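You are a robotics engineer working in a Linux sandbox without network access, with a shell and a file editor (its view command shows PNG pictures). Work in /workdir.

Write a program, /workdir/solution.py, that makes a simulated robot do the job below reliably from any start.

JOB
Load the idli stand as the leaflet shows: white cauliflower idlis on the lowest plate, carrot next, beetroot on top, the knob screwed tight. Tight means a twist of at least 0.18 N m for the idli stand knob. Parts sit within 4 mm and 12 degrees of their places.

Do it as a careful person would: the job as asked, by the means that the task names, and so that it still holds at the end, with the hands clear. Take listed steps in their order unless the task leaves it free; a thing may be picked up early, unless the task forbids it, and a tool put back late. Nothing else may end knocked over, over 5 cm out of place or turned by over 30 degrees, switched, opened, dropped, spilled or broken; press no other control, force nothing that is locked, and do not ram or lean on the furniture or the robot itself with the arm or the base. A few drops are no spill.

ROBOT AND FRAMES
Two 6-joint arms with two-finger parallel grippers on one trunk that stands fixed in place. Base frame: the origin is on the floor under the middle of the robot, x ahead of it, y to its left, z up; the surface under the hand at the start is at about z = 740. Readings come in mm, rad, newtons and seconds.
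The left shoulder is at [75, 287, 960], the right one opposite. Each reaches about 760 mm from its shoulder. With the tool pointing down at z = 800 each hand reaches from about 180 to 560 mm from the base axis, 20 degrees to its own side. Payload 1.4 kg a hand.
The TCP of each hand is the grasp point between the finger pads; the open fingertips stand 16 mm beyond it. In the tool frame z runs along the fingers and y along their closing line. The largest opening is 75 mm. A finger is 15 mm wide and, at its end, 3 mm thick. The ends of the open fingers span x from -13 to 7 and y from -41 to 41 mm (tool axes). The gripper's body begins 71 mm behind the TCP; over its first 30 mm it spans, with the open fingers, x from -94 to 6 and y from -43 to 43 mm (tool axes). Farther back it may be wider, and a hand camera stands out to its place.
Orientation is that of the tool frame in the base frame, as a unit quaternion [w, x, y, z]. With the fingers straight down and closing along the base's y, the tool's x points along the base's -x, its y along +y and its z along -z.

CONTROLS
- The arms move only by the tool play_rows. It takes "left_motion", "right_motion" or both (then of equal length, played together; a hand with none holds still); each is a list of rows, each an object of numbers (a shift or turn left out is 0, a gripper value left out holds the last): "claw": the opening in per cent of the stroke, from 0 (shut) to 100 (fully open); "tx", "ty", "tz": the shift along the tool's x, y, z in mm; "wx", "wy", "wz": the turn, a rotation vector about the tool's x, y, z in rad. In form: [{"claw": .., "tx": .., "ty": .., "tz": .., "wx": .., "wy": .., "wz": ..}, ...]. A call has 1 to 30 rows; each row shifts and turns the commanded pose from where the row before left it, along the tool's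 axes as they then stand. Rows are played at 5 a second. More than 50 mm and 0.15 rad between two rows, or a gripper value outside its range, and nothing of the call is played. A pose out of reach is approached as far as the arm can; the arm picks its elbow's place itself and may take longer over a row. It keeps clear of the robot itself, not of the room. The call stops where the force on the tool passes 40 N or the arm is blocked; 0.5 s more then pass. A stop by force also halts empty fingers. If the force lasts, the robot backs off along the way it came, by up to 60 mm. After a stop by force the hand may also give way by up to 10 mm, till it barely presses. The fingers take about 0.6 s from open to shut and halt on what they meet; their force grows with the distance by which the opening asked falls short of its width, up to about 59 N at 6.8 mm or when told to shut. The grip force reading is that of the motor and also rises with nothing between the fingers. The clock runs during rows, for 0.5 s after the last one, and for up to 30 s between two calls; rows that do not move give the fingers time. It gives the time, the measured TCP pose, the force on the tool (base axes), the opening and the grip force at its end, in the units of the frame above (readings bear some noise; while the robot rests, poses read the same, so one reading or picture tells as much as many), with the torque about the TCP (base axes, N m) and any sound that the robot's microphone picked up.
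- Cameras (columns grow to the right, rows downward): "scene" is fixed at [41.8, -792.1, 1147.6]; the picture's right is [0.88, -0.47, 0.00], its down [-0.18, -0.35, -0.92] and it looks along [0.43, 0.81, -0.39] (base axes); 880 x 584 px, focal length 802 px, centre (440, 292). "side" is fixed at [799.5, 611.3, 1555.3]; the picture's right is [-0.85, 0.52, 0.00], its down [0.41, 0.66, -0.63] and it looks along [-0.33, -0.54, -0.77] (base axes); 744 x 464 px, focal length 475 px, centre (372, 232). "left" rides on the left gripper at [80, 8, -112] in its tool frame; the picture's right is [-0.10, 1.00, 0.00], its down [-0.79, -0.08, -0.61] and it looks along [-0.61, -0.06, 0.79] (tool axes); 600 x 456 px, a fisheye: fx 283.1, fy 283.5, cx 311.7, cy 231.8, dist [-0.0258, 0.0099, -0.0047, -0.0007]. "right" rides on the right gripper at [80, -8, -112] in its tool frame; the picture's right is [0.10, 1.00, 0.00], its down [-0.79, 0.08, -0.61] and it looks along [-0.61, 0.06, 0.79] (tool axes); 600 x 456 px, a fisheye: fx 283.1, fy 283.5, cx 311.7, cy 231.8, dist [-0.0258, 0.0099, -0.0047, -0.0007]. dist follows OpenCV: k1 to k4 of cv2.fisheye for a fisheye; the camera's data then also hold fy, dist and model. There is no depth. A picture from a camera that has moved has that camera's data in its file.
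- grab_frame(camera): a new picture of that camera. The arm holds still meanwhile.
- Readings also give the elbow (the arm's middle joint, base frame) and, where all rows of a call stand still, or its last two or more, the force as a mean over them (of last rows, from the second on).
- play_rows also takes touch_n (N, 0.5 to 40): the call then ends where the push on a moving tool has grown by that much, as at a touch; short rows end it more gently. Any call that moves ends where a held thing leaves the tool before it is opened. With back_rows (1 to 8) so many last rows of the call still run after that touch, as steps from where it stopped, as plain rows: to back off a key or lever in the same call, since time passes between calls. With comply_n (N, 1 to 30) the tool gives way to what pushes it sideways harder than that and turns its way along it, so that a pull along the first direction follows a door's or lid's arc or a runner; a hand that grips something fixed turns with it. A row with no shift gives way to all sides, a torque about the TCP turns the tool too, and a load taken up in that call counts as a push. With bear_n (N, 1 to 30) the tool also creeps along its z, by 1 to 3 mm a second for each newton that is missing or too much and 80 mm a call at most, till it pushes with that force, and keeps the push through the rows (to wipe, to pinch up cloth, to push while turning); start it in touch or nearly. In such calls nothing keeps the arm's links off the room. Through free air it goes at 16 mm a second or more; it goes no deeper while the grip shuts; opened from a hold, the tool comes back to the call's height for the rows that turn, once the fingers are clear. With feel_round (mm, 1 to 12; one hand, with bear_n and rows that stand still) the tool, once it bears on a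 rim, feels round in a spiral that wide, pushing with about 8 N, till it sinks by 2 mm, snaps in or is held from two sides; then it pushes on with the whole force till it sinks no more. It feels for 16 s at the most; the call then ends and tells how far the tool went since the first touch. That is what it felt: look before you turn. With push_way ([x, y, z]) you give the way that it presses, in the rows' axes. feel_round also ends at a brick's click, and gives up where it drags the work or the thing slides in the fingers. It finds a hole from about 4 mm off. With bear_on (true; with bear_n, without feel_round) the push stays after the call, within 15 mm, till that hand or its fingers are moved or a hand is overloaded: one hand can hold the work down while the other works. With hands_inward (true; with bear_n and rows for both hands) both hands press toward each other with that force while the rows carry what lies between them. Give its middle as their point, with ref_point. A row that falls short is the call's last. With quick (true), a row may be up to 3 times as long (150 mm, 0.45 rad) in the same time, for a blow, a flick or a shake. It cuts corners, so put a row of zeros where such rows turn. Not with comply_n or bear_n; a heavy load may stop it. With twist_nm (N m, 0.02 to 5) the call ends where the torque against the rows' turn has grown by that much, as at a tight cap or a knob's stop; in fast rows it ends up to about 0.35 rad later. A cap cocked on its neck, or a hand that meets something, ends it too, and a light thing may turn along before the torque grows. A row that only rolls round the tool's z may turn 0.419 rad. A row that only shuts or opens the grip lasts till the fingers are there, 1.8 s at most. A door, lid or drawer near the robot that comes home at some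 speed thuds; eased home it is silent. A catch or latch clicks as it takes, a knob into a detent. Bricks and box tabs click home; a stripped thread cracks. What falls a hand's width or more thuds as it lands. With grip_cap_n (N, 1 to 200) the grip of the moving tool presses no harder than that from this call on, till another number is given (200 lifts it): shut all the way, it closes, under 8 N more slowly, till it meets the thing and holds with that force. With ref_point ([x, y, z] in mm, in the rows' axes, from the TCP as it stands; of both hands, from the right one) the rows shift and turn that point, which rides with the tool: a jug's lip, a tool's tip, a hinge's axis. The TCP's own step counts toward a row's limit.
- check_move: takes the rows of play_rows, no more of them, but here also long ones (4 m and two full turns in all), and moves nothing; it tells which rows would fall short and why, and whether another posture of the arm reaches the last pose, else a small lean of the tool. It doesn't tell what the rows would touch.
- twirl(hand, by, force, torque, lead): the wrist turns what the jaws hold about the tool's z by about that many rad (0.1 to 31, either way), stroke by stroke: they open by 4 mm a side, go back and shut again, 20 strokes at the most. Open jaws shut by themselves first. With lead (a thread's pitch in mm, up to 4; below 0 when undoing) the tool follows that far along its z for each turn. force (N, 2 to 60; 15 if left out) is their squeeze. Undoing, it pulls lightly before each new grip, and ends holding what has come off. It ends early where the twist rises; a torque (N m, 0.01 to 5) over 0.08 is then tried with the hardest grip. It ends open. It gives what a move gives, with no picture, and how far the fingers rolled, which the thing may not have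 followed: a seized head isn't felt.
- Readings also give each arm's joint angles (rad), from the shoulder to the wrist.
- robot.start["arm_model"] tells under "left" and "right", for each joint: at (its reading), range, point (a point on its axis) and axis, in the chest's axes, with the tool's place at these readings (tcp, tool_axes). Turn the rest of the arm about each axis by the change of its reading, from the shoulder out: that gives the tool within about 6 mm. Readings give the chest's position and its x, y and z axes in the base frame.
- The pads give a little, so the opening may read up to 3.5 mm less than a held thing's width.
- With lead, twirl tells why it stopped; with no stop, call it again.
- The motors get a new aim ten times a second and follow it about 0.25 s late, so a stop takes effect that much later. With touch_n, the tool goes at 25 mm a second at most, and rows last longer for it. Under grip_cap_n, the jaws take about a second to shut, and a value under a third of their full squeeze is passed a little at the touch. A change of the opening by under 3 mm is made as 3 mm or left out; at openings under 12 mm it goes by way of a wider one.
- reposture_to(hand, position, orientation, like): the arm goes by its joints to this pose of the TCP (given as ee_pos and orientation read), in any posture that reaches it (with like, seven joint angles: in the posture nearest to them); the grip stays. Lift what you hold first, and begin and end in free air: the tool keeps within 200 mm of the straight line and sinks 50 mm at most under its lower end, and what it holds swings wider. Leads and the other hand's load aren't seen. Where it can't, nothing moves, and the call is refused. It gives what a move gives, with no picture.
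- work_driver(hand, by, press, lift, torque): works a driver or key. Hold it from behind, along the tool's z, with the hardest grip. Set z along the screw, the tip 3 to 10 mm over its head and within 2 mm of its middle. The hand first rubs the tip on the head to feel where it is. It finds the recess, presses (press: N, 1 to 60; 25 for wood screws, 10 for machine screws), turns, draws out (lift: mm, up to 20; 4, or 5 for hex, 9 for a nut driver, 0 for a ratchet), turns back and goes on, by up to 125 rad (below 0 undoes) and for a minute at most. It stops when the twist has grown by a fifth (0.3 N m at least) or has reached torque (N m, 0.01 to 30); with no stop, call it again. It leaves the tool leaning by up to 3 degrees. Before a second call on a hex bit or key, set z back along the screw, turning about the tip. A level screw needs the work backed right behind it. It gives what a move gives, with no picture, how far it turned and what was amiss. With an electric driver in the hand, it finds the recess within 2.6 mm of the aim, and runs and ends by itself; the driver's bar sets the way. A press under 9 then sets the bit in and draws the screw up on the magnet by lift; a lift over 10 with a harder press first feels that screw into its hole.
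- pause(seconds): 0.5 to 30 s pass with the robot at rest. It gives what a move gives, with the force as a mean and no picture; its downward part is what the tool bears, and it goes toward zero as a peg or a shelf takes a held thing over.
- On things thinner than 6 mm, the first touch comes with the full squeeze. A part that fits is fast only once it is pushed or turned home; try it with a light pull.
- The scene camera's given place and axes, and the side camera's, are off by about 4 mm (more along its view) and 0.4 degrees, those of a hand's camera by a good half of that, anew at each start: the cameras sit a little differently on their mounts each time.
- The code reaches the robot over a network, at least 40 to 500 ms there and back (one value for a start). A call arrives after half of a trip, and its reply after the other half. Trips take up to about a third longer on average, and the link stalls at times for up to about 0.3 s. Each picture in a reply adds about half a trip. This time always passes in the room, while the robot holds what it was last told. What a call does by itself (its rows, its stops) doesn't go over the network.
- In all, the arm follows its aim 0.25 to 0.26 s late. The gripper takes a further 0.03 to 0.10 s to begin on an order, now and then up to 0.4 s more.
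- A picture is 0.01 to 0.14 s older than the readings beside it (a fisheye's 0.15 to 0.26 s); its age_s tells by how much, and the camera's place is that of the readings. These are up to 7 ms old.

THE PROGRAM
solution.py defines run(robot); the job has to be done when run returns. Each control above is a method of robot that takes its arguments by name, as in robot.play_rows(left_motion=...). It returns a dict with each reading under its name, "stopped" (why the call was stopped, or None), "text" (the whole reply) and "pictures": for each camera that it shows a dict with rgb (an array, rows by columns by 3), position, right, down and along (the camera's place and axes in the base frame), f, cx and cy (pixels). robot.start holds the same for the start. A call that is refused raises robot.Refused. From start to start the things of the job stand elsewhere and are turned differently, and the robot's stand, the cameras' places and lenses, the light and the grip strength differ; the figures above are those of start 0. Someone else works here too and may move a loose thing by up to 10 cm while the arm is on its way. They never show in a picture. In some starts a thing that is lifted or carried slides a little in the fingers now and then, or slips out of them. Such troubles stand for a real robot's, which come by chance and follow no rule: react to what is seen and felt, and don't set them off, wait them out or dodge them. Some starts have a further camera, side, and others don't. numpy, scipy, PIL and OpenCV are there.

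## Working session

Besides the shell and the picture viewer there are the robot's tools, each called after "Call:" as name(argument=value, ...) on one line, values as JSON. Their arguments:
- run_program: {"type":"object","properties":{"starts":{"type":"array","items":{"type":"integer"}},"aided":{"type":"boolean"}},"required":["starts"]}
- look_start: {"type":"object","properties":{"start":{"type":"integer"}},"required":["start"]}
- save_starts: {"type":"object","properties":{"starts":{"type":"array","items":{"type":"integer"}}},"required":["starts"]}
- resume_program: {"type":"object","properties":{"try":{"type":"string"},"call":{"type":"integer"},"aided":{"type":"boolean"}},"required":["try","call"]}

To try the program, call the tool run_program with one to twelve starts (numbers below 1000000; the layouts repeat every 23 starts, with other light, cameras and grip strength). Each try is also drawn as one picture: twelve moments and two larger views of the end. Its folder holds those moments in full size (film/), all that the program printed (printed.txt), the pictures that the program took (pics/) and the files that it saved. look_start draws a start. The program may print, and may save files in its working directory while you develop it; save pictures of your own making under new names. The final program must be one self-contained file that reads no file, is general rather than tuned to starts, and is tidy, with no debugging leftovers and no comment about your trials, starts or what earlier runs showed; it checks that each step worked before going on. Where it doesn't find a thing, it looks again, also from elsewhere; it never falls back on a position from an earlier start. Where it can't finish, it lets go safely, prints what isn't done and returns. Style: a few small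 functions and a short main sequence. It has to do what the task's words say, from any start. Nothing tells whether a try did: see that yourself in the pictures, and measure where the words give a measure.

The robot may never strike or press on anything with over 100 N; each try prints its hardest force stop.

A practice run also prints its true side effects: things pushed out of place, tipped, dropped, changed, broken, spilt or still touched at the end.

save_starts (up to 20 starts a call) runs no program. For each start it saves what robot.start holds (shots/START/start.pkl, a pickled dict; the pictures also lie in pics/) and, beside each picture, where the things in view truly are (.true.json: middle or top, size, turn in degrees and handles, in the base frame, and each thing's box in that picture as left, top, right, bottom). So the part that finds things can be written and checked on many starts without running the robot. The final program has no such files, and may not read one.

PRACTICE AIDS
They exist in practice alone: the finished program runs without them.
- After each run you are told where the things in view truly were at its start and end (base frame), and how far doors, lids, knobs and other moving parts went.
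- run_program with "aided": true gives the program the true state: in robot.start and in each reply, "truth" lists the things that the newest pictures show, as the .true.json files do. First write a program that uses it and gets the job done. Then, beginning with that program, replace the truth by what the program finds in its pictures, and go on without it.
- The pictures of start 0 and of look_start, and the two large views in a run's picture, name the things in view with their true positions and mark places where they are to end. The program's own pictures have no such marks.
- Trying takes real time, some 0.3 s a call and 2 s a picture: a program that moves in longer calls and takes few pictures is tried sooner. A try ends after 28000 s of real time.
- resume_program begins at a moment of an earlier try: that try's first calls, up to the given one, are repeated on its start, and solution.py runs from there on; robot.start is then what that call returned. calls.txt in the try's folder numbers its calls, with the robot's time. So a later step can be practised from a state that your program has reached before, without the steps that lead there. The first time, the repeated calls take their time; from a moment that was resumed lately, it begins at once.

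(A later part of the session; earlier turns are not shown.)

Call:
run_program(starts=[16,18,46,47,48,49,52,54,55,56,58,59], aided=true)

```text
start 16: the program ran to its end; ended at 1316 s after 769 calls; force stops 0; side effects: none; picture: runs/017_start16/film.png
truly, at the start (base frame, mm): idli stand foot middle [461.0, 68.0, 825.0], turned -87.0 degrees; spacer middle [250.0, 4.0, 748.0], turned 127.0 degrees; idli plate middle [322.0, 314.0, 754.0], turned -87.0 degrees; small cauliflower idli middle [356.0, -88.0, 757.0], turned -106.0 degrees; small cauliflower idli middle [423.0, -169.0, 757.0], turned -1.0 degrees; small cauliflower idli middle [409.0, -318.0, 757.0], turned -73.0 degrees; small cauliflower idli middle [490.0, -250.0, 757.0], turned 151.0 degrees; spacer middle [351.0, 74.0, 748.0], turned -13.0 degrees; idli plate middle [521.0, 254.0, 754.0], turned -68.0 degrees; small carrot idli middle [349.0, -162.0, 757.0], turned 152.0 degrees; small carrot idli middle [336.0, -312.0, 757.0], turned -163.0 degrees; small carrot idli middle [416.0, -244.0, 757.0], turned 96.0 degrees; small carrot idli middle [504.0, -101.0, 757.0], turned -46.0 degrees; spacer middle [298.0, 189.0, 748.0], turned 104.0 degrees; idli plate middle [420.0, 485.0, 754.0], turned -105.0 degrees; small beetroot idli middle [343.0, -237.0, 757.0], turned 71.0 degrees
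truly, at the end (base frame, mm): idli stand foot middle [323.0, 86.0, 825.0], turned -49.0 degrees; spacer middle [323.0, 86.0, 846.0], turned 81.0 degrees; idli plate middle [324.0, 86.0, 780.0], turned -49.0 degrees; small cauliflower idli middle [327.0, 134.0, 784.0], turned -104.0 degrees; small cauliflower idli middle [275.0, 88.0, 784.0], turned 106.0 degrees; small cauliflower idli middle [372.0, 82.0, 784.0], turned -93.0 degrees; small cauliflower idli middle [320.0, 36.0, 784.0], turned 151.0 degrees; spacer middle [323.0, 86.0, 802.0], turned -72.0 degrees; idli plate middle [324.0, 85.0, 824.0], turned -141.0 degrees; small carrot idli middle [329.0, 134.0, 828.0], turned 130.0 degrees; small carrot idli middle [275.0, 90.0, 828.0], turned -126.0 degrees; small carrot idli middle [372.0, 80.0, 828.0], turned 82.0 degrees; small carrot idli middle [318.0, 37.0, 828.0], turned -63.0 degrees; spacer middle [324.0, 85.0, 890.0], turned 73.0 degrees; idli plate middle [324.0, 85.0, 868.0], turned -50.0 degrees; small beetroot idli middle [373.0, 81.0, 872.0], turned 53.0 degrees
foot: the fingers did not close squarely on the foot
spacer: the stand does not show where it was
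spacer: the stand has been moved
foot: a place is out of reach
white: the idli slipped out of the fingers

start 18: the program ran to its end; ended at 1383 s after 790 calls; force stops 0; side effects: none; picture: runs/017_start18/film.png
truly, at the start (base frame, mm): idli stand foot middle [520.0, 17.0, 825.0], turned 108.0 degrees; spacer middle [324.0, 105.0, 748.0], turned 126.0 degrees; idli plate middle [375.0, 265.0, 754.0], turned -80.0 degrees; small cauliflower idli middle [396.0, -130.0, 757.0], turned -102.0 degrees; small cauliflower idli middle [468.0, -207.0, 757.0], turned 3.0 degrees; small cauliflower idli middle [463.0, -357.0, 757.0], turned -70.0 degrees; small cauliflower idli middle [539.0, -285.0, 757.0], turned 155.0 degrees; spacer middle [361.0, 10.0, 748.0], turned 59.0 degrees; idli plate middle [605.0, 301.0, 754.0], turned -87.0 degrees; small carrot idli middle [394.0, -205.0, 757.0], turned 155.0 degrees; small carrot idli middle [389.0, -355.0, 757.0], turned -159.0 degrees; small carrot idli middle [465.0, -282.0, 757.0], turned 99.0 degrees; small carrot idli middle [544.0, -135.0, 757.0], turned -43.0 degrees; spacer middle [315.0, -28.0, 748.0], turned -176.0 degrees; idli plate middle [470.0, 435.0, 754.0], turned -105.0 degrees; small beetroot idli middle [391.0, -280.0, 757.0], turned 75.0 degrees
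truly, at the end (base frame, mm): idli stand foot middle [310.0, 74.0, 825.0], turned 36.0 degrees; spacer middle [310.0, 74.0, 846.0], turned 101.0 degrees; idli plate middle [310.0, 74.0, 780.0], turned -142.0 degrees; small cauliflower idli middle [262.0, 81.0, 784.0], turned 145.0 degrees; small cauliflower idli middle [358.0, 68.0, 784.0], turned -21.0 degrees; small cauliflower idli middle [316.0, 122.0, 784.0], turned -52.0 degrees; small cauliflower idli middle [304.0, 25.0, 784.0], turned 173.0 degrees; spacer middle [310.0, 74.0, 802.0], turned 66.0 degrees; idli plate middle [310.0, 74.0, 824.0], turned -145.0 degrees; small carrot idli middle [318.0, 122.0, 828.0], turned 141.0 degrees; small carrot idli middle [261.0, 83.0, 828.0], turned 137.0 degrees; small carrot idli middle [358.0, 65.0, 828.0], turned 83.0 degrees; small carrot idli middle [301.0, 26.0, 828.0], turned -18.0 degrees; spacer middle [311.0, 74.0, 890.0], turned 174.0 degrees; idli plate middle [310.0, 74.0, 868.0], turned -142.0 degrees; small beetroot idli middle [317.0, 122.0, 872.0], turned 69.0 degrees
foot: the fingers did not close squarely on the foot
knob: the knob does not go onto the rod

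start 46: the program ran to its end; ended at 1173 s after 688 calls; force stops 0; side effects: none; picture: runs/017_start46/film.png
truly, at the start (base frame, mm): idli stand foot middle [483.0, 14.0, 825.0], turned -86.0 degrees; spacer middle [238.0, -206.0, 748.0], turned -54.0 degrees; idli plate middle [329.0, 225.0, 754.0], turned -91.0 degrees; small cauliflower idli middle [339.0, -155.0, 757.0], turned -99.0 degrees; small cauliflower idli middle [415.0, -228.0, 757.0], turned 6.0 degrees; small cauliflower idli middle [419.0, -378.0, 757.0], turned -67.0 degrees; small cauliflower idli middle [491.0, -301.0, 757.0], turned 158.0 degrees; spacer middle [283.0, -27.0, 748.0], turned -108.0 degrees; idli plate middle [522.0, 231.0, 754.0], turned -56.0 degrees; small carrot idli middle [341.0, -230.0, 757.0], turned 158.0 degrees; small carrot idli middle [345.0, -380.0, 757.0], turned -156.0 degrees; small carrot idli middle [417.0, -303.0, 757.0], turned 102.0 degrees; small carrot idli middle [487.0, -151.0, 757.0], turned -39.0 degrees; spacer middle [355.0, -66.0, 748.0], turned 67.0 degrees; idli plate middle [420.0, 385.0, 754.0], turned -105.0 degrees; small beetroot idli middle [343.0, -305.0, 757.0], turned 78.0 degrees
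truly, at the end (base frame, mm): idli stand foot middle [313.0, 21.0, 825.0], turned -81.0 degrees; spacer middle [313.0, 22.0, 846.0], turned -85.0 degrees; idli plate middle [313.0, 22.0, 780.0], turned -171.0 degrees; small cauliflower idli middle [274.0, 51.0, 784.0], turned 111.0 degrees; small cauliflower idli middle [341.0, 62.0, 784.0], turned 86.0 degrees; small cauliflower idli middle [352.0, -6.0, 784.0], turned -37.0 degrees; small cauliflower idli middle [285.0, -18.0, 784.0], turned 128.0 degrees; spacer middle [314.0, 22.0, 890.0], turned -131.0 degrees; idli plate middle [313.0, 22.0, 824.0], turned 10.0 degrees; small carrot idli middle [274.0, 50.0, 828.0], turned 147.0 degrees; small carrot idli middle [341.0, 61.0, 828.0], turned 162.0 degrees; small carrot idli middle [354.0, -7.0, 828.0], turned 71.0 degrees; small carrot idli middle [285.0, -19.0, 828.0], turned 171.0 degrees; spacer middle [313.0, 22.0, 802.0], turned 56.0 degrees; idli plate middle [313.0, 22.0, 868.0], turned -171.0 degrees; small beetroot idli middle [342.0, 61.0, 872.0], turned 38.0 degrees
foot: the fingers did not close squarely on the foot

start 47: the program ran to its end; ended at 1119 s after 664 calls; force stops 0; side effects: none; picture: runs/017_start47/film.png
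truly, at the start (base frame, mm): idli stand foot middle [488.0, 58.0, 825.0], turned -93.0 degrees; spacer middle [373.0, -19.0, 748.0], turned -69.0 degrees; idli plate middle [371.0, 264.0, 754.0], turned -84.0 degrees; small cauliflower idli middle [436.0, -142.0, 757.0], turned -100.0 degrees; small cauliflower idli middle [512.0, -216.0, 757.0], turned 5.0 degrees; small cauliflower idli middle [514.0, -366.0, 757.0], turned -67.0 degrees; small cauliflower idli middle [587.0, -290.0, 757.0], turned 157.0 degrees; spacer middle [630.0, 71.0, 748.0], turned 151.0 degrees; idli plate middle [570.0, 283.0, 754.0], turned -59.0 degrees; small carrot idli middle [438.0, -217.0, 757.0], turned 158.0 degrees; small carrot idli middle [440.0, -367.0, 757.0], turned -157.0 degrees; small carrot idli middle [513.0, -291.0, 757.0], turned 102.0 degrees; small carrot idli middle [584.0, -140.0, 757.0], turned -40.0 degrees; spacer middle [538.0, -43.0, 748.0], turned 154.0 degrees; idli plate middle [470.0, 435.0, 754.0], turned -105.0 degrees; small beetroot idli middle [439.0, -292.0, 757.0], turned 77.0 degrees
truly, at the end (base frame, mm): idli stand foot middle [328.0, -23.0, 825.0], turned -130.0 degrees; spacer middle [329.0, -23.0, 802.0], turned 164.0 degrees; idli plate middle [328.0, -22.0, 780.0], turned -129.0 degrees; small cauliflower idli middle [377.0, -18.0, 784.0], turned -89.0 degrees; small cauliflower idli middle [280.0, -28.0, 784.0], turned 48.0 degrees; small cauliflower idli middle [323.0, 26.0, 784.0], turned 33.0 degrees; small cauliflower idli middle [333.0, -71.0, 784.0], turned -143.0 degrees; spacer middle [630.0, 71.0, 748.0], turned 151.0 degrees; idli plate middle [328.0, -23.0, 824.0], turned 48.0 degrees; small carrot idli middle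 [326.0, 26.0, 828.0], turned 158.0 degrees; small carrot idli middle [376.0, -20.0, 829.0], turned 143.0 degrees; small carrot idli middle [280.0, -26.0, 828.0], turned -173.0 degrees; small carrot idli middle [331.0, -72.0, 828.0], turned 18.0 degrees; spacer middle [328.0, -22.0, 846.0], turned 118.0 degrees; idli plate middle [328.0, -23.0, 868.0], turned -135.0 degrees; small beetroot idli middle [328.0, 26.0, 872.0], turned 77.0 degrees
foot: the fingers did not close squarely on the foot
plate: the plate is not where it was
plate: the plate is not where it was
spacer: the spacer is not where it was
spacer: the spacer is not where it was
spacer: the spacer is not where it was
spacer: the spacer is not where it was
spacer: the spacer is not where it was
spacer: the spacer is not where it was
spacer: the spacer is not where it was
spacer: the spacer is not where it was
spacer: the spacer is not where it was
spacer: the spacer is not where it was
Stopped: the step "spacer" did not work. Not done: spacer, knob, tightening

start 48: the program ran to its end; ended at 1739 s after 895 calls; force stops 0; side effects: none; picture: runs/017_start48/film.png
truly, at the start (base frame, mm): idli stand foot middle [458.0, -53.0, 825.0], turned -90.0 degrees; spacer middle [305.0, 288.0, 748.0], turned 6.0 degrees; idli plate middle [362.0, 137.0, 754.0], turned -80.0 degrees; small cauliflower idli middle [407.0, -245.0, 757.0], turned -100.0 degrees; small cauliflower idli middle [481.0, -319.0, 757.0], turned 5.0 degrees; small cauliflower idli middle [483.0, -469.0, 757.0], turned -67.0 degrees; small cauliflower idli middle [556.0, -394.0, 757.0], turned 157.0 degrees; spacer middle [626.0, -8.0, 748.0], turned 139.0 degrees; idli plate middle [578.0, 170.0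, 754.0], turned -57.0 degrees; small carrot idli middle [407.0, -320.0, 757.0], turned 157.0 degrees; small carrot idli middle [409.0, -470.0, 757.0], turned -157.0 degrees; small carrot idli middle [482.0, -394.0, 757.0], turned 101.0 degrees; small carrot idli middle [555.0, -244.0, 757.0], turned -40.0 degrees; spacer middle [581.0, -68.0, 748.0], turned 68.0 degrees; idli plate middle [470.0, 335.0, 754.0], turned -105.0 degrees; small beetroot idli middle [408.0, -395.0, 757.0], turned 77.0 degrees
truly, at the end (base frame, mm): idli stand foot middle [325.0, -69.0, 825.0], turned -139.0 degrees; spacer middle [324.0, -69.0, 846.0], turned 6.0 degrees; idli plate middle [325.0, -69.0, 780.0], turned 131.0 degrees; small cauliflower idli middle [276.0, -67.0, 784.0], turned 15.0 degrees; small cauliflower idli middle [373.0, -72.0, 784.0], turned 47.0 degrees; small cauliflower idli middle [322.0, -119.0, 784.0], turned -89.0 degrees; small cauliflower idli middle [328.0, -21.0, 784.0], turned 158.0 degrees; spacer middle [325.0, -69.0, 890.0], turned 150.0 degrees; idli plate middle [324.0, -69.0, 824.0], turned 131.0 degrees; small carrot idli middle [276.0, -67.0, 828.0], turned -132.0 degrees; small carrot idli middle [373.0, -72.0, 828.0], turned -91.0 degrees; small carrot idli middle [323.0, -119.0, 828.0], turned 84.0 degrees; small carrot idli middle [327.0, -21.0, 828.0], turned -30.0 degrees; spacer middle [324.0, -70.0, 802.0], turned 61.0 degrees; idli plate middle [325.0, -69.0, 868.0], turned -139.0 degrees; small beetroot idli middle [328.0, -22.0, 872.0], turned 90.0 degrees
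foot: the fingers did not close squarely on the foot
plate: the plate slipped out of the fingers
knob: the knob slipped out of the fingers
knob: the knob does not show where it was
knob: the fingers did not close squarely on the knob
knob: the fingers did not close squarely on the knob
knob: there is no knob to be seen
knob: the knob does not show where it was
knob: there is no knob to be seen
knob: the knob does not show where it was
knob: there is no knob to be seen
knob: the knob does not show where it was
Stopped: the step "knob" did not work. Not done: knob, tightening

start 49: the program ran to its end; ended at 1094 s after 695 calls; force stops 0; side effects: none; picture: runs/017_start49/film.png
truly, at the start (base frame, mm): idli stand foot middle [491.0, -45.0, 825.0], turned 175.0 degrees; spacer middle [348.0, 97.0, 748.0], turned -31.0 degrees; idli plate middle [332.0, 215.0, 754.0], turned -92.0 degrees; small cauliflower idli middle [344.0, -194.0, 757.0], turned -100.0 degrees; small cauliflower idli middle [418.0, -268.0, 757.0], turned 5.0 degrees; small cauliflower idli middle [418.0, -418.0, 757.0], turned -68.0 degrees; small cauliflower idli middle [492.0, -343.0, 757.0], turned 157.0 degrees; spacer middle [249.0, -33.0, 748.0], turned -169.0 degrees; idli plate middle [541.0, 152.0, 754.0], turned -11.0 degrees; small carrot idli middle [344.0, -269.0, 757.0], turned 157.0 degrees; small carrot idli middle [344.0, -419.0, 757.0], turned -157.0 degrees; small carrot idli middle [418.0, -343.0, 757.0], turned 101.0 degrees; small carrot idli middle [492.0, -193.0, 757.0], turned -41.0 degrees; spacer middle [322.0, -72.0, 748.0], turned 89.0 degrees; idli plate middle [420.0, 385.0, 754.0], turned -105.0 degrees; small beetroot idli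 middle [344.0, -344.0, 757.0], turned 77.0 degrees
truly, at the end (base frame, mm): idli stand foot middle [289.0, -28.0, 825.0], turned 116.0 degrees; spacer middle [289.0, -28.0, 758.0], turned -60.0 degrees; idli plate middle [289.0, -28.0, 780.0], turned -152.0 degrees; small cauliflower idli middle [242.0, -14.0, 784.0], turned -21.0 degrees; small cauliflower idli middle [335.0, -43.0, 784.0], turned 31.0 degrees; small cauliflower idli middle [304.0, 19.0, 784.0], turned 88.0 degrees; small cauliflower idli middle [275.0, -75.0, 784.0], turned 144.0 degrees; spacer middle [289.0, -28.0, 890.0], turned 139.0 degrees; idli plate middle [289.0, -28.0, 824.0], turned -63.0 degrees; small carrot idli middle [242.0, -14.0, 828.0], turned 175.0 degrees; small carrot idli middle [336.0, -43.0, 828.0], turned 132.0 degrees; small carrot idli middle [304.0, 18.0, 828.0], turned -165.0 degrees; small carrot idli middle [274.0, -74.0, 828.0], turned -154.0 degrees; spacer middle [289.0, -28.0, 802.0], turned 53.0 degrees; idli plate middle [290.0, -28.0, 868.0], turned -153.0 degrees; small beetroot idli middle [305.0, 18.0, 872.0], turned 60.0 degrees
foot: the fingers did not close squarely on the foot

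start 52: the program ran to its end; ended at 1131 s after 702 calls; force stops 0; side effects: none; picture: runs/017_start52/film.png
truly, at the start (base frame, mm): idli stand foot middle [493.0, 94.0, 825.0], turned -93.0 degrees; spacer middle [317.0, 189.0, 748.0], turned 153.0 degrees; idli plate middle [378.0, 315.0, 754.0], turned -88.0 degrees; small cauliflower idli middle [416.0, -95.0, 757.0], turned -85.0 degrees; small cauliflower idli middle [508.0, -147.0, 757.0], turned 20.0 degrees; small cauliflower idli middle [548.0, -292.0, 757.0], turned -52.0 degrees; small cauliflower idli middle [599.0, -199.0, 757.0], turned 172.0 degrees; spacer middle [396.0, 51.0, 748.0], turned -143.0 degrees; idli plate middle [565.0, 313.0, 754.0], turned -59.0 degrees; small carrot idli middle [437.0, -167.0, 757.0], turned 173.0 degrees; small carrot idli middle [477.0, -312.0, 757.0], turned -142.0 degrees; small carrot idli middle [528.0, -219.0, 757.0], turned 117.0 degrees; small carrot idli middle [559.0, -55.0, 757.0], turned -25.0 degrees; spacer middle [376.0, 158.0, 748.0], turned -117.0 degrees; idli plate middle [470.0, 485.0, 754.0], turned -105.0 degrees; small beetroot idli middle [457.0, -239.0, 757.0], turned 92.0 degrees
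truly, at the end (base frame, mm): idli stand foot middle [305.0, 27.0, 825.0], turned -143.0 degrees; spacer middle [304.0, 27.0, 802.0], turned 141.0 degrees; idli plate middle [305.0, 27.0, 780.0], turned -145.0 degrees; small cauliflower idli middle [354.0, 18.0, 784.0], turned -86.0 degrees; small cauliflower idli middle [314.0, 74.0, 784.0], turned 17.0 degrees; small cauliflower idli middle [257.0, 36.0, 784.0], turned 93.0 degrees; small cauliflower idli middle [296.0, -22.0, 784.0], turned -162.0 degrees; spacer middle [305.0, 27.0, 890.0], turned -158.0 degrees; idli plate middle [305.0, 27.0, 824.0], turned 37.0 degrees; small carrot idli middle [311.0, 75.0, 828.0], turned 159.0 degrees; small carrot idli middle [256.0, 33.0, 828.0], turned -126.0 degrees; small carrot idli middle [353.0, 19.0, 828.0], turned 105.0 degrees; small carrot idli middle [297.0, -22.0, 828.0], turned -36.0 degrees; spacer middle [304.0, 27.0, 758.0], turned 10.0 degrees; idli plate middle [305.0, 27.0, 868.0], turned -51.0 degrees; small beetroot idli middle [311.0, 75.0, 872.0], turned 83.0 degrees
foot: the fingers did not close squarely on the foot

start 54: the program ran to its end; ended at 1314 s after 750 calls; force stops 0; side effects: none; picture: runs/017_start54/film.png
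truly, at the start (base frame, mm): idli stand foot middle [484.0, 29.0, 825.0], turned -99.0 degrees; spacer middle [285.0, -64.0, 748.0], turned -164.0 degrees; idli plate middle [375.0, 265.0, 754.0], turned -80.0 degrees; small cauliflower idli middle [400.0, -134.0, 757.0], turned -98.0 degrees; small cauliflower idli middle [478.0, -206.0, 757.0], turned 7.0 degrees; small cauliflower idli middle [485.0, -355.0, 757.0], turned -65.0 degrees; small cauliflower idli middle [555.0, -277.0, 757.0], turned 159.0 degrees; spacer middle [364.0, 70.0, 748.0], turned 165.0 degrees; idli plate middle [595.0, 252.0, 754.0], turned -52.0 degrees; small carrot idli middle [404.0, -209.0, 757.0], turned 160.0 degrees; small carrot idli middle [411.0, -359.0, 757.0], turned -155.0 degrees; small carrot idli middle [481.0, -280.0, 757.0], turned 103.0 degrees; small carrot idli middle [548.0, -127.0, 757.0], turned -38.0 degrees; spacer middle [313.0, 102.0, 748.0], turned -44.0 degrees; idli plate middle [470.0, 435.0, 754.0], turned -105.0 degrees; small beetroot idli middle [407.0, -284.0, 757.0], turned 79.0 degrees
truly, at the end (base frame, mm): idli stand foot middle [320.0, 72.0, 825.0], turned -158.0 degrees; spacer middle [320.0, 72.0, 758.0], turned -155.0 degrees; idli plate middle [320.0, 72.0, 780.0], turned -159.0 degrees; small cauliflower idli middle [339.0, 118.0, 784.0], turned -158.0 degrees; small cauliflower idli middle [275.0, 92.0, 784.0], turned 140.0 degrees; small cauliflower idli middle [364.0, 52.0, 784.0], turned -111.0 degrees; small cauliflower idli middle [299.0, 28.0, 784.0], turned 138.0 degrees; spacer middle [320.0, 72.0, 890.0], turned 157.0 degrees; idli plate middle [320.0, 72.0, 824.0], turned 107.0 degrees; small carrot idli middle [343.0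, 115.0, 828.0], turned 126.0 degrees; small carrot idli middle [363.0, 49.0, 828.0], turned 127.0 degrees; small carrot idli middle [277.0, 94.0, 828.0], turned -165.0 degrees; small carrot idli middle [297.0, 29.0, 828.0], turned -41.0 degrees; spacer middle [319.0, 72.0, 802.0], turned -91.0 degrees; idli plate middle [320.0, 72.0, 868.0], turned -159.0 degrees; small beetroot idli middle [340.0, 117.0, 872.0], turned 49.0 degrees
foot: the spacer slipped out of the fingers
foot: the fingers did not close squarely on the foot
foot: the foot does not show where it was
white: the idli slipped out of the fingers

start 55: the program ran to its end; ended at 1241 s after 731 calls; force stops 0; side effects: none; picture: runs/017_start55/film.png
truly, at the start (base frame, mm): idli stand foot middle [469.0, 15.0, 825.0], turned -89.0 degrees; spacer middle [354.0, 68.0, 748.0], turned 13.0 degrees; idli plate middle [325.0, 215.0, 754.0], turned -80.0 degrees; small cauliflower idli middle [361.0, -181.0, 757.0], turned -103.0 degrees; small cauliflower idli middle [432.0, -259.0, 757.0], turned 2.0 degrees; small cauliflower idli middle [426.0, -409.0, 757.0], turned -70.0 degrees; small cauliflower idli middle [503.0, -337.0, 757.0], turned 154.0 degrees; spacer middle [369.0, 17.0, 748.0], turned 20.0 degrees; idli plate middle [524.0, 207.0, 754.0], turned -57.0 degrees; small carrot idli middle [358.0, -256.0, 757.0], turned 155.0 degrees; small carrot idli middle [352.0, -406.0, 757.0], turned -160.0 degrees; small carrot idli middle [429.0, -334.0, 757.0], turned 99.0 degrees; small carrot idli middle [509.0, -187.0, 757.0], turned -43.0 degrees; spacer middle [267.0, -244.0, 748.0], turned 72.0 degrees; idli plate middle [420.0, 385.0, 754.0], turned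 -105.0 degrees; small beetroot idli middle [355.0, -331.0, 757.0], turned 74.0 degrees
truly, at the end (base frame, mm): idli stand foot middle [332.0, 12.0, 825.0], turned -148.0 degrees; spacer middle [332.0, 12.0, 890.0], turned 4.0 degrees; idli plate middle [332.0, 12.0, 780.0], turned -59.0 degrees; small cauliflower idli middle [284.0, 24.0, 784.0], turned -14.0 degrees; small cauliflower idli middle [344.0, 59.0, 784.0], turned 134.0 degrees; small cauliflower idli middle [379.0, 0.0, 784.0], turned -11.0 degrees; small cauliflower idli middle [320.0, -35.0, 784.0], turned 147.0 degrees; spacer middle [332.0, 11.0, 758.0], turned 152.0 degrees; idli plate middle [332.0, 12.0, 824.0], turned 31.0 degrees; small carrot idli middle [284.0, 23.0, 828.0], turned 174.0 degrees; small carrot idli middle [343.0, 59.0, 828.0], turned -166.0 degrees; small carrot idli middle [379.0, 0.0, 828.0], turned 80.0 degrees; small carrot idli middle [320.0, -35.0, 828.0], turned -164.0 degrees; spacer middle [332.0, 12.0, 846.0], turned 8.0 degrees; idli plate middle [332.0, 12.0, 868.0], turned -149.0 degrees; small beetroot idli middle [344.0, 59.0, 872.0], turned 49.0 degrees
foot: the fingers did not close squarely on the foot

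start 56: the program ran to its end; ended at 1364 s after 791 calls; force stops 0; side effects: none; picture: runs/017_start56/film.png
truly, at the start (base frame, mm): idli stand foot middle [500.0, 60.0, 825.0], turned -90.0 degrees; spacer middle [359.0, 48.0, 748.0], turned -3.0 degrees; idli plate middle [381.0, 243.0, 754.0], turned -87.0 degrees; small cauliflower idli middle [438.0, -133.0, 757.0], turned -108.0 degrees; small cauliflower idli middle [502.0, -217.0, 757.0], turned -3.0 degrees; small cauliflower idli middle [483.0, -366.0, 757.0], turned -75.0 degrees; small cauliflower idli middle [566.0, -300.0, 757.0], turned 149.0 degrees; spacer middle [393.0, 5.0, 748.0], turned 102.0 degrees; idli plate middle [574.0, 263.0, 754.0], turned -55.0 degrees; small carrot idli middle [429.0, -208.0, 757.0], turned 150.0 degrees; small carrot idli middle [410.0, -356.0, 757.0], turned -165.0 degrees; small carrot idli middle [493.0, -291.0, 757.0], turned 94.0 degrees; small carrot idli middle [585.0, -151.0, 757.0], turned -48.0 degrees; spacer middle [292.0, -65.0, 748.0], turned -96.0 degrees; idli plate middle [470.0, 435.0, 754.0], turned -105.0 degrees; small beetroot idli middle [419.0, -282.0, 757.0], turned 69.0 degrees
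truly, at the end (base frame, mm): idli stand foot middle [358.0, 59.0, 825.0], turned -130.0 degrees; spacer middle [341.0, -113.0, 748.0], turned -3.0 degrees; idli plate middle [358.0, 58.0, 780.0], turned 52.0 degrees; small cauliflower idli middle [352.0, 107.0, 784.0], turned -129.0 degrees; small cauliflower idli middle [309.0, 52.0, 784.0], turned 68.0 degrees; small cauliflower idli middle [407.0, 63.0, 784.0], turned -84.0 degrees; small cauliflower idli middle [363.0, 9.0, 784.0], turned 170.0 degrees; spacer middle [293.0, -148.0, 748.0], turned 91.0 degrees; idli plate middle [574.0, 263.0, 754.0], turned -55.0 degrees; small carrot idli middle [429.0, -208.0, 757.0], turned 150.0 degrees; small carrot idli middle [410.0, -356.0, 757.0], turned -165.0 degrees; small carrot idli middle [493.0, -291.0, 757.0], turned 94.0 degrees; small carrot idli middle [585.0, -151.0, 757.0], turned -48.0 degrees; spacer middle [358.0, 58.0, 758.0], turned -51.0 degrees; idli plate middle [470.0, 435.0, 754.0], turned -105.0 degrees; small beetroot idli middle [419.0, -282.0, 757.0], turned 69.0 degrees
foot: the fingers did not close squarely on the foot
white: the fingers did not close squarely on the idli
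white: there is no white to be seen
white: there is no white to be seen
white: there is no white to be seen
white: there is no white to be seen
white: there is no white to be seen
white: there is no white to be seen
white: there is no white to be seen
white: there is no white to be seen
white: there is no white to be seen
Stopped: the step "white" did not work. Not done: white, spacer, plate, carrot, carrot, carrot, carrot, spacer, plate, beetroot, beetroot, beetroot, beetroot, spacer, knob, tightening

start 58: the program ran to its end; ended at 1556 s after 867 calls; force stops 0; side effects: none; picture: runs/017_start58/film.png
truly, at the start (base frame, mm): idli stand foot middle [541.0, -94.0, 825.0], turned 24.0 degrees; spacer middle [409.0, -57.0, 748.0], turned -133.0 degrees; idli plate middle [319.0, 103.0, 754.0], turned -74.0 degrees; small cauliflower idli middle [373.0, -281.0, 757.0], turned -97.0 degrees; small cauliflower idli middle [452.0, -352.0, 757.0], turned 8.0 degrees; small cauliflower idli middle [461.0, -501.0, 757.0], turned -65.0 degrees; small cauliflower idli middle [530.0, -422.0, 757.0], turned 160.0 degrees; spacer middle [406.0, -159.0, 748.0], turned -92.0 degrees; idli plate middle [519.0, 118.0, 754.0], turned -62.0 degrees; small carrot idli middle [378.0, -356.0, 757.0], turned 160.0 degrees; small carrot idli middle [387.0, -506.0, 757.0], turned -154.0 degrees; small carrot idli middle [456.0, -427.0, 757.0], turned 104.0 degrees; small carrot idli middle [521.0, -272.0, 757.0], turned -37.0 degrees; spacer middle [306.0, -119.0, 748.0], turned 172.0 degrees; idli plate middle [420.0, 285.0, 754.0], turned -105.0 degrees; small beetroot idli middle [382.0, -431.0, 757.0], turned 80.0 degrees
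truly, at the end (base frame, mm): idli stand foot middle [324.0, -89.0, 825.0], turned 29.0 degrees; spacer middle [324.0, -88.0, 846.0], turned -144.0 degrees; idli plate middle [324.0, -89.0, 780.0], turned -61.0 degrees; small cauliflower idli middle [338.0, -42.0, 784.0], turned -108.0 degrees; small cauliflower idli middle [371.0, -102.0, 784.0], turned 67.0 degrees; small cauliflower idli middle [311.0, -136.0, 784.0], turned -95.0 degrees; small cauliflower idli middle [277.0, -75.0, 784.0], turned -147.0 degrees; spacer middle [324.0, -89.0, 890.0], turned -175.0 degrees; idli plate middle [324.0, -89.0, 824.0], turned 28.0 degrees; small carrot idli middle [337.0, -42.0, 828.0], turned 150.0 degrees; small carrot idli middle [370.0, -103.0, 828.0], turned -135.0 degrees; small carrot idli middle [276.0, -75.0, 828.0], turned -176.0 degrees; small carrot idli middle [310.0, -137.0, 828.0], turned -149.0 degrees; spacer middle [325.0, -90.0, 758.0], turned 116.0 degrees; idli plate middle [324.0, -89.0, 868.0], turned 24.0 degrees; small beetroot idli middle [341.0, -44.0, 872.0], turned 79.0 degrees
foot: the fingers did not close squarely on the foot
white: the idli slipped out of the fingers
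carrot: the idli slipped out of the fingers
carrot: the idli slipped out of the fingers
plate: the plate slipped out of the fingers

start 59: the program ran to its end; ended at 1087 s after 706 calls; force stops 0; side effects: none; picture: runs/017_start59/film.png
truly, at the start (base frame, mm): idli stand foot middle [548.0, 71.0, 825.0], turned -95.0 degrees; spacer middle [297.0, 427.0, 748.0], turned -160.0 degrees; idli plate middle [379.0, 243.0, 754.0], turned -85.0 degrees; small cauliflower idli middle [456.0, -141.0, 757.0], turned -105.0 degrees; small cauliflower idli middle [524.0, -221.0, 757.0], turned 0.0 degrees; small cauliflower idli middle [513.0, -370.0, 757.0], turned -72.0 degrees; small cauliflower idli middle [593.0, -301.0, 757.0], turned 152.0 degrees; spacer middle [449.0, 36.0, 748.0], turned -165.0 degrees; idli plate middle [576.0, 267.0, 754.0], turned -54.0 degrees; small carrot idli middle [451.0, -215.0, 757.0], turned 153.0 degrees; small carrot idli middle [440.0, -365.0, 757.0], turned -162.0 degrees; small carrot idli middle [519.0, -296.0, 757.0], turned 97.0 degrees; small carrot idli middle [604.0, -151.0, 757.0], turned -45.0 degrees; spacer middle [382.0, 18.0, 748.0], turned -71.0 degrees; idli plate middle [470.0, 435.0, 754.0], turned -105.0 degrees; small beetroot idli middle [445.0, -290.0, 757.0], turned 72.0 degrees
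truly, at the end (base frame, mm): idli stand foot middle [319.0, -30.0, 825.0], turned -165.0 degrees; spacer middle [320.0, -30.0, 890.0], turned 171.0 degrees; idli plate middle [319.0, -30.0, 780.0], turned 10.0 degrees; small cauliflower idli middle [292.0, -71.0, 784.0], turned 21.0 degrees; small cauliflower idli middle [279.0, -3.0, 784.0], turned 69.0 degrees; small cauliflower idli middle [347.0, 10.0, 784.0], turned -18.0 degrees; small cauliflower idli middle [360.0, -59.0, 784.0], turned 98.0 degrees; spacer middle [320.0, -30.0, 758.0], turned 148.0 degrees; idli plate middle [320.0, -30.0, 824.0], turned 10.0 degrees; small carrot idli middle [279.0, -2.0, 828.0], turned 139.0 degrees; small carrot idli middle [347.0, 10.0, 828.0], turned 161.0 degrees; small carrot idli middle [359.0, -58.0, 828.0], turned 60.0 degrees; small carrot idli middle [292.0, -70.0, 828.0], turned -61.0 degrees; spacer middle [320.0, -30.0, 802.0], turned -96.0 degrees; idli plate middle [319.0, -30.0, 868.0], turned -172.0 degrees; small beetroot idli middle [349.0, 9.0, 872.0], turned 36.0 degrees
foot: the fingers did not close squarely on the foot
knob: the fingers did not close squarely on the knob
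```

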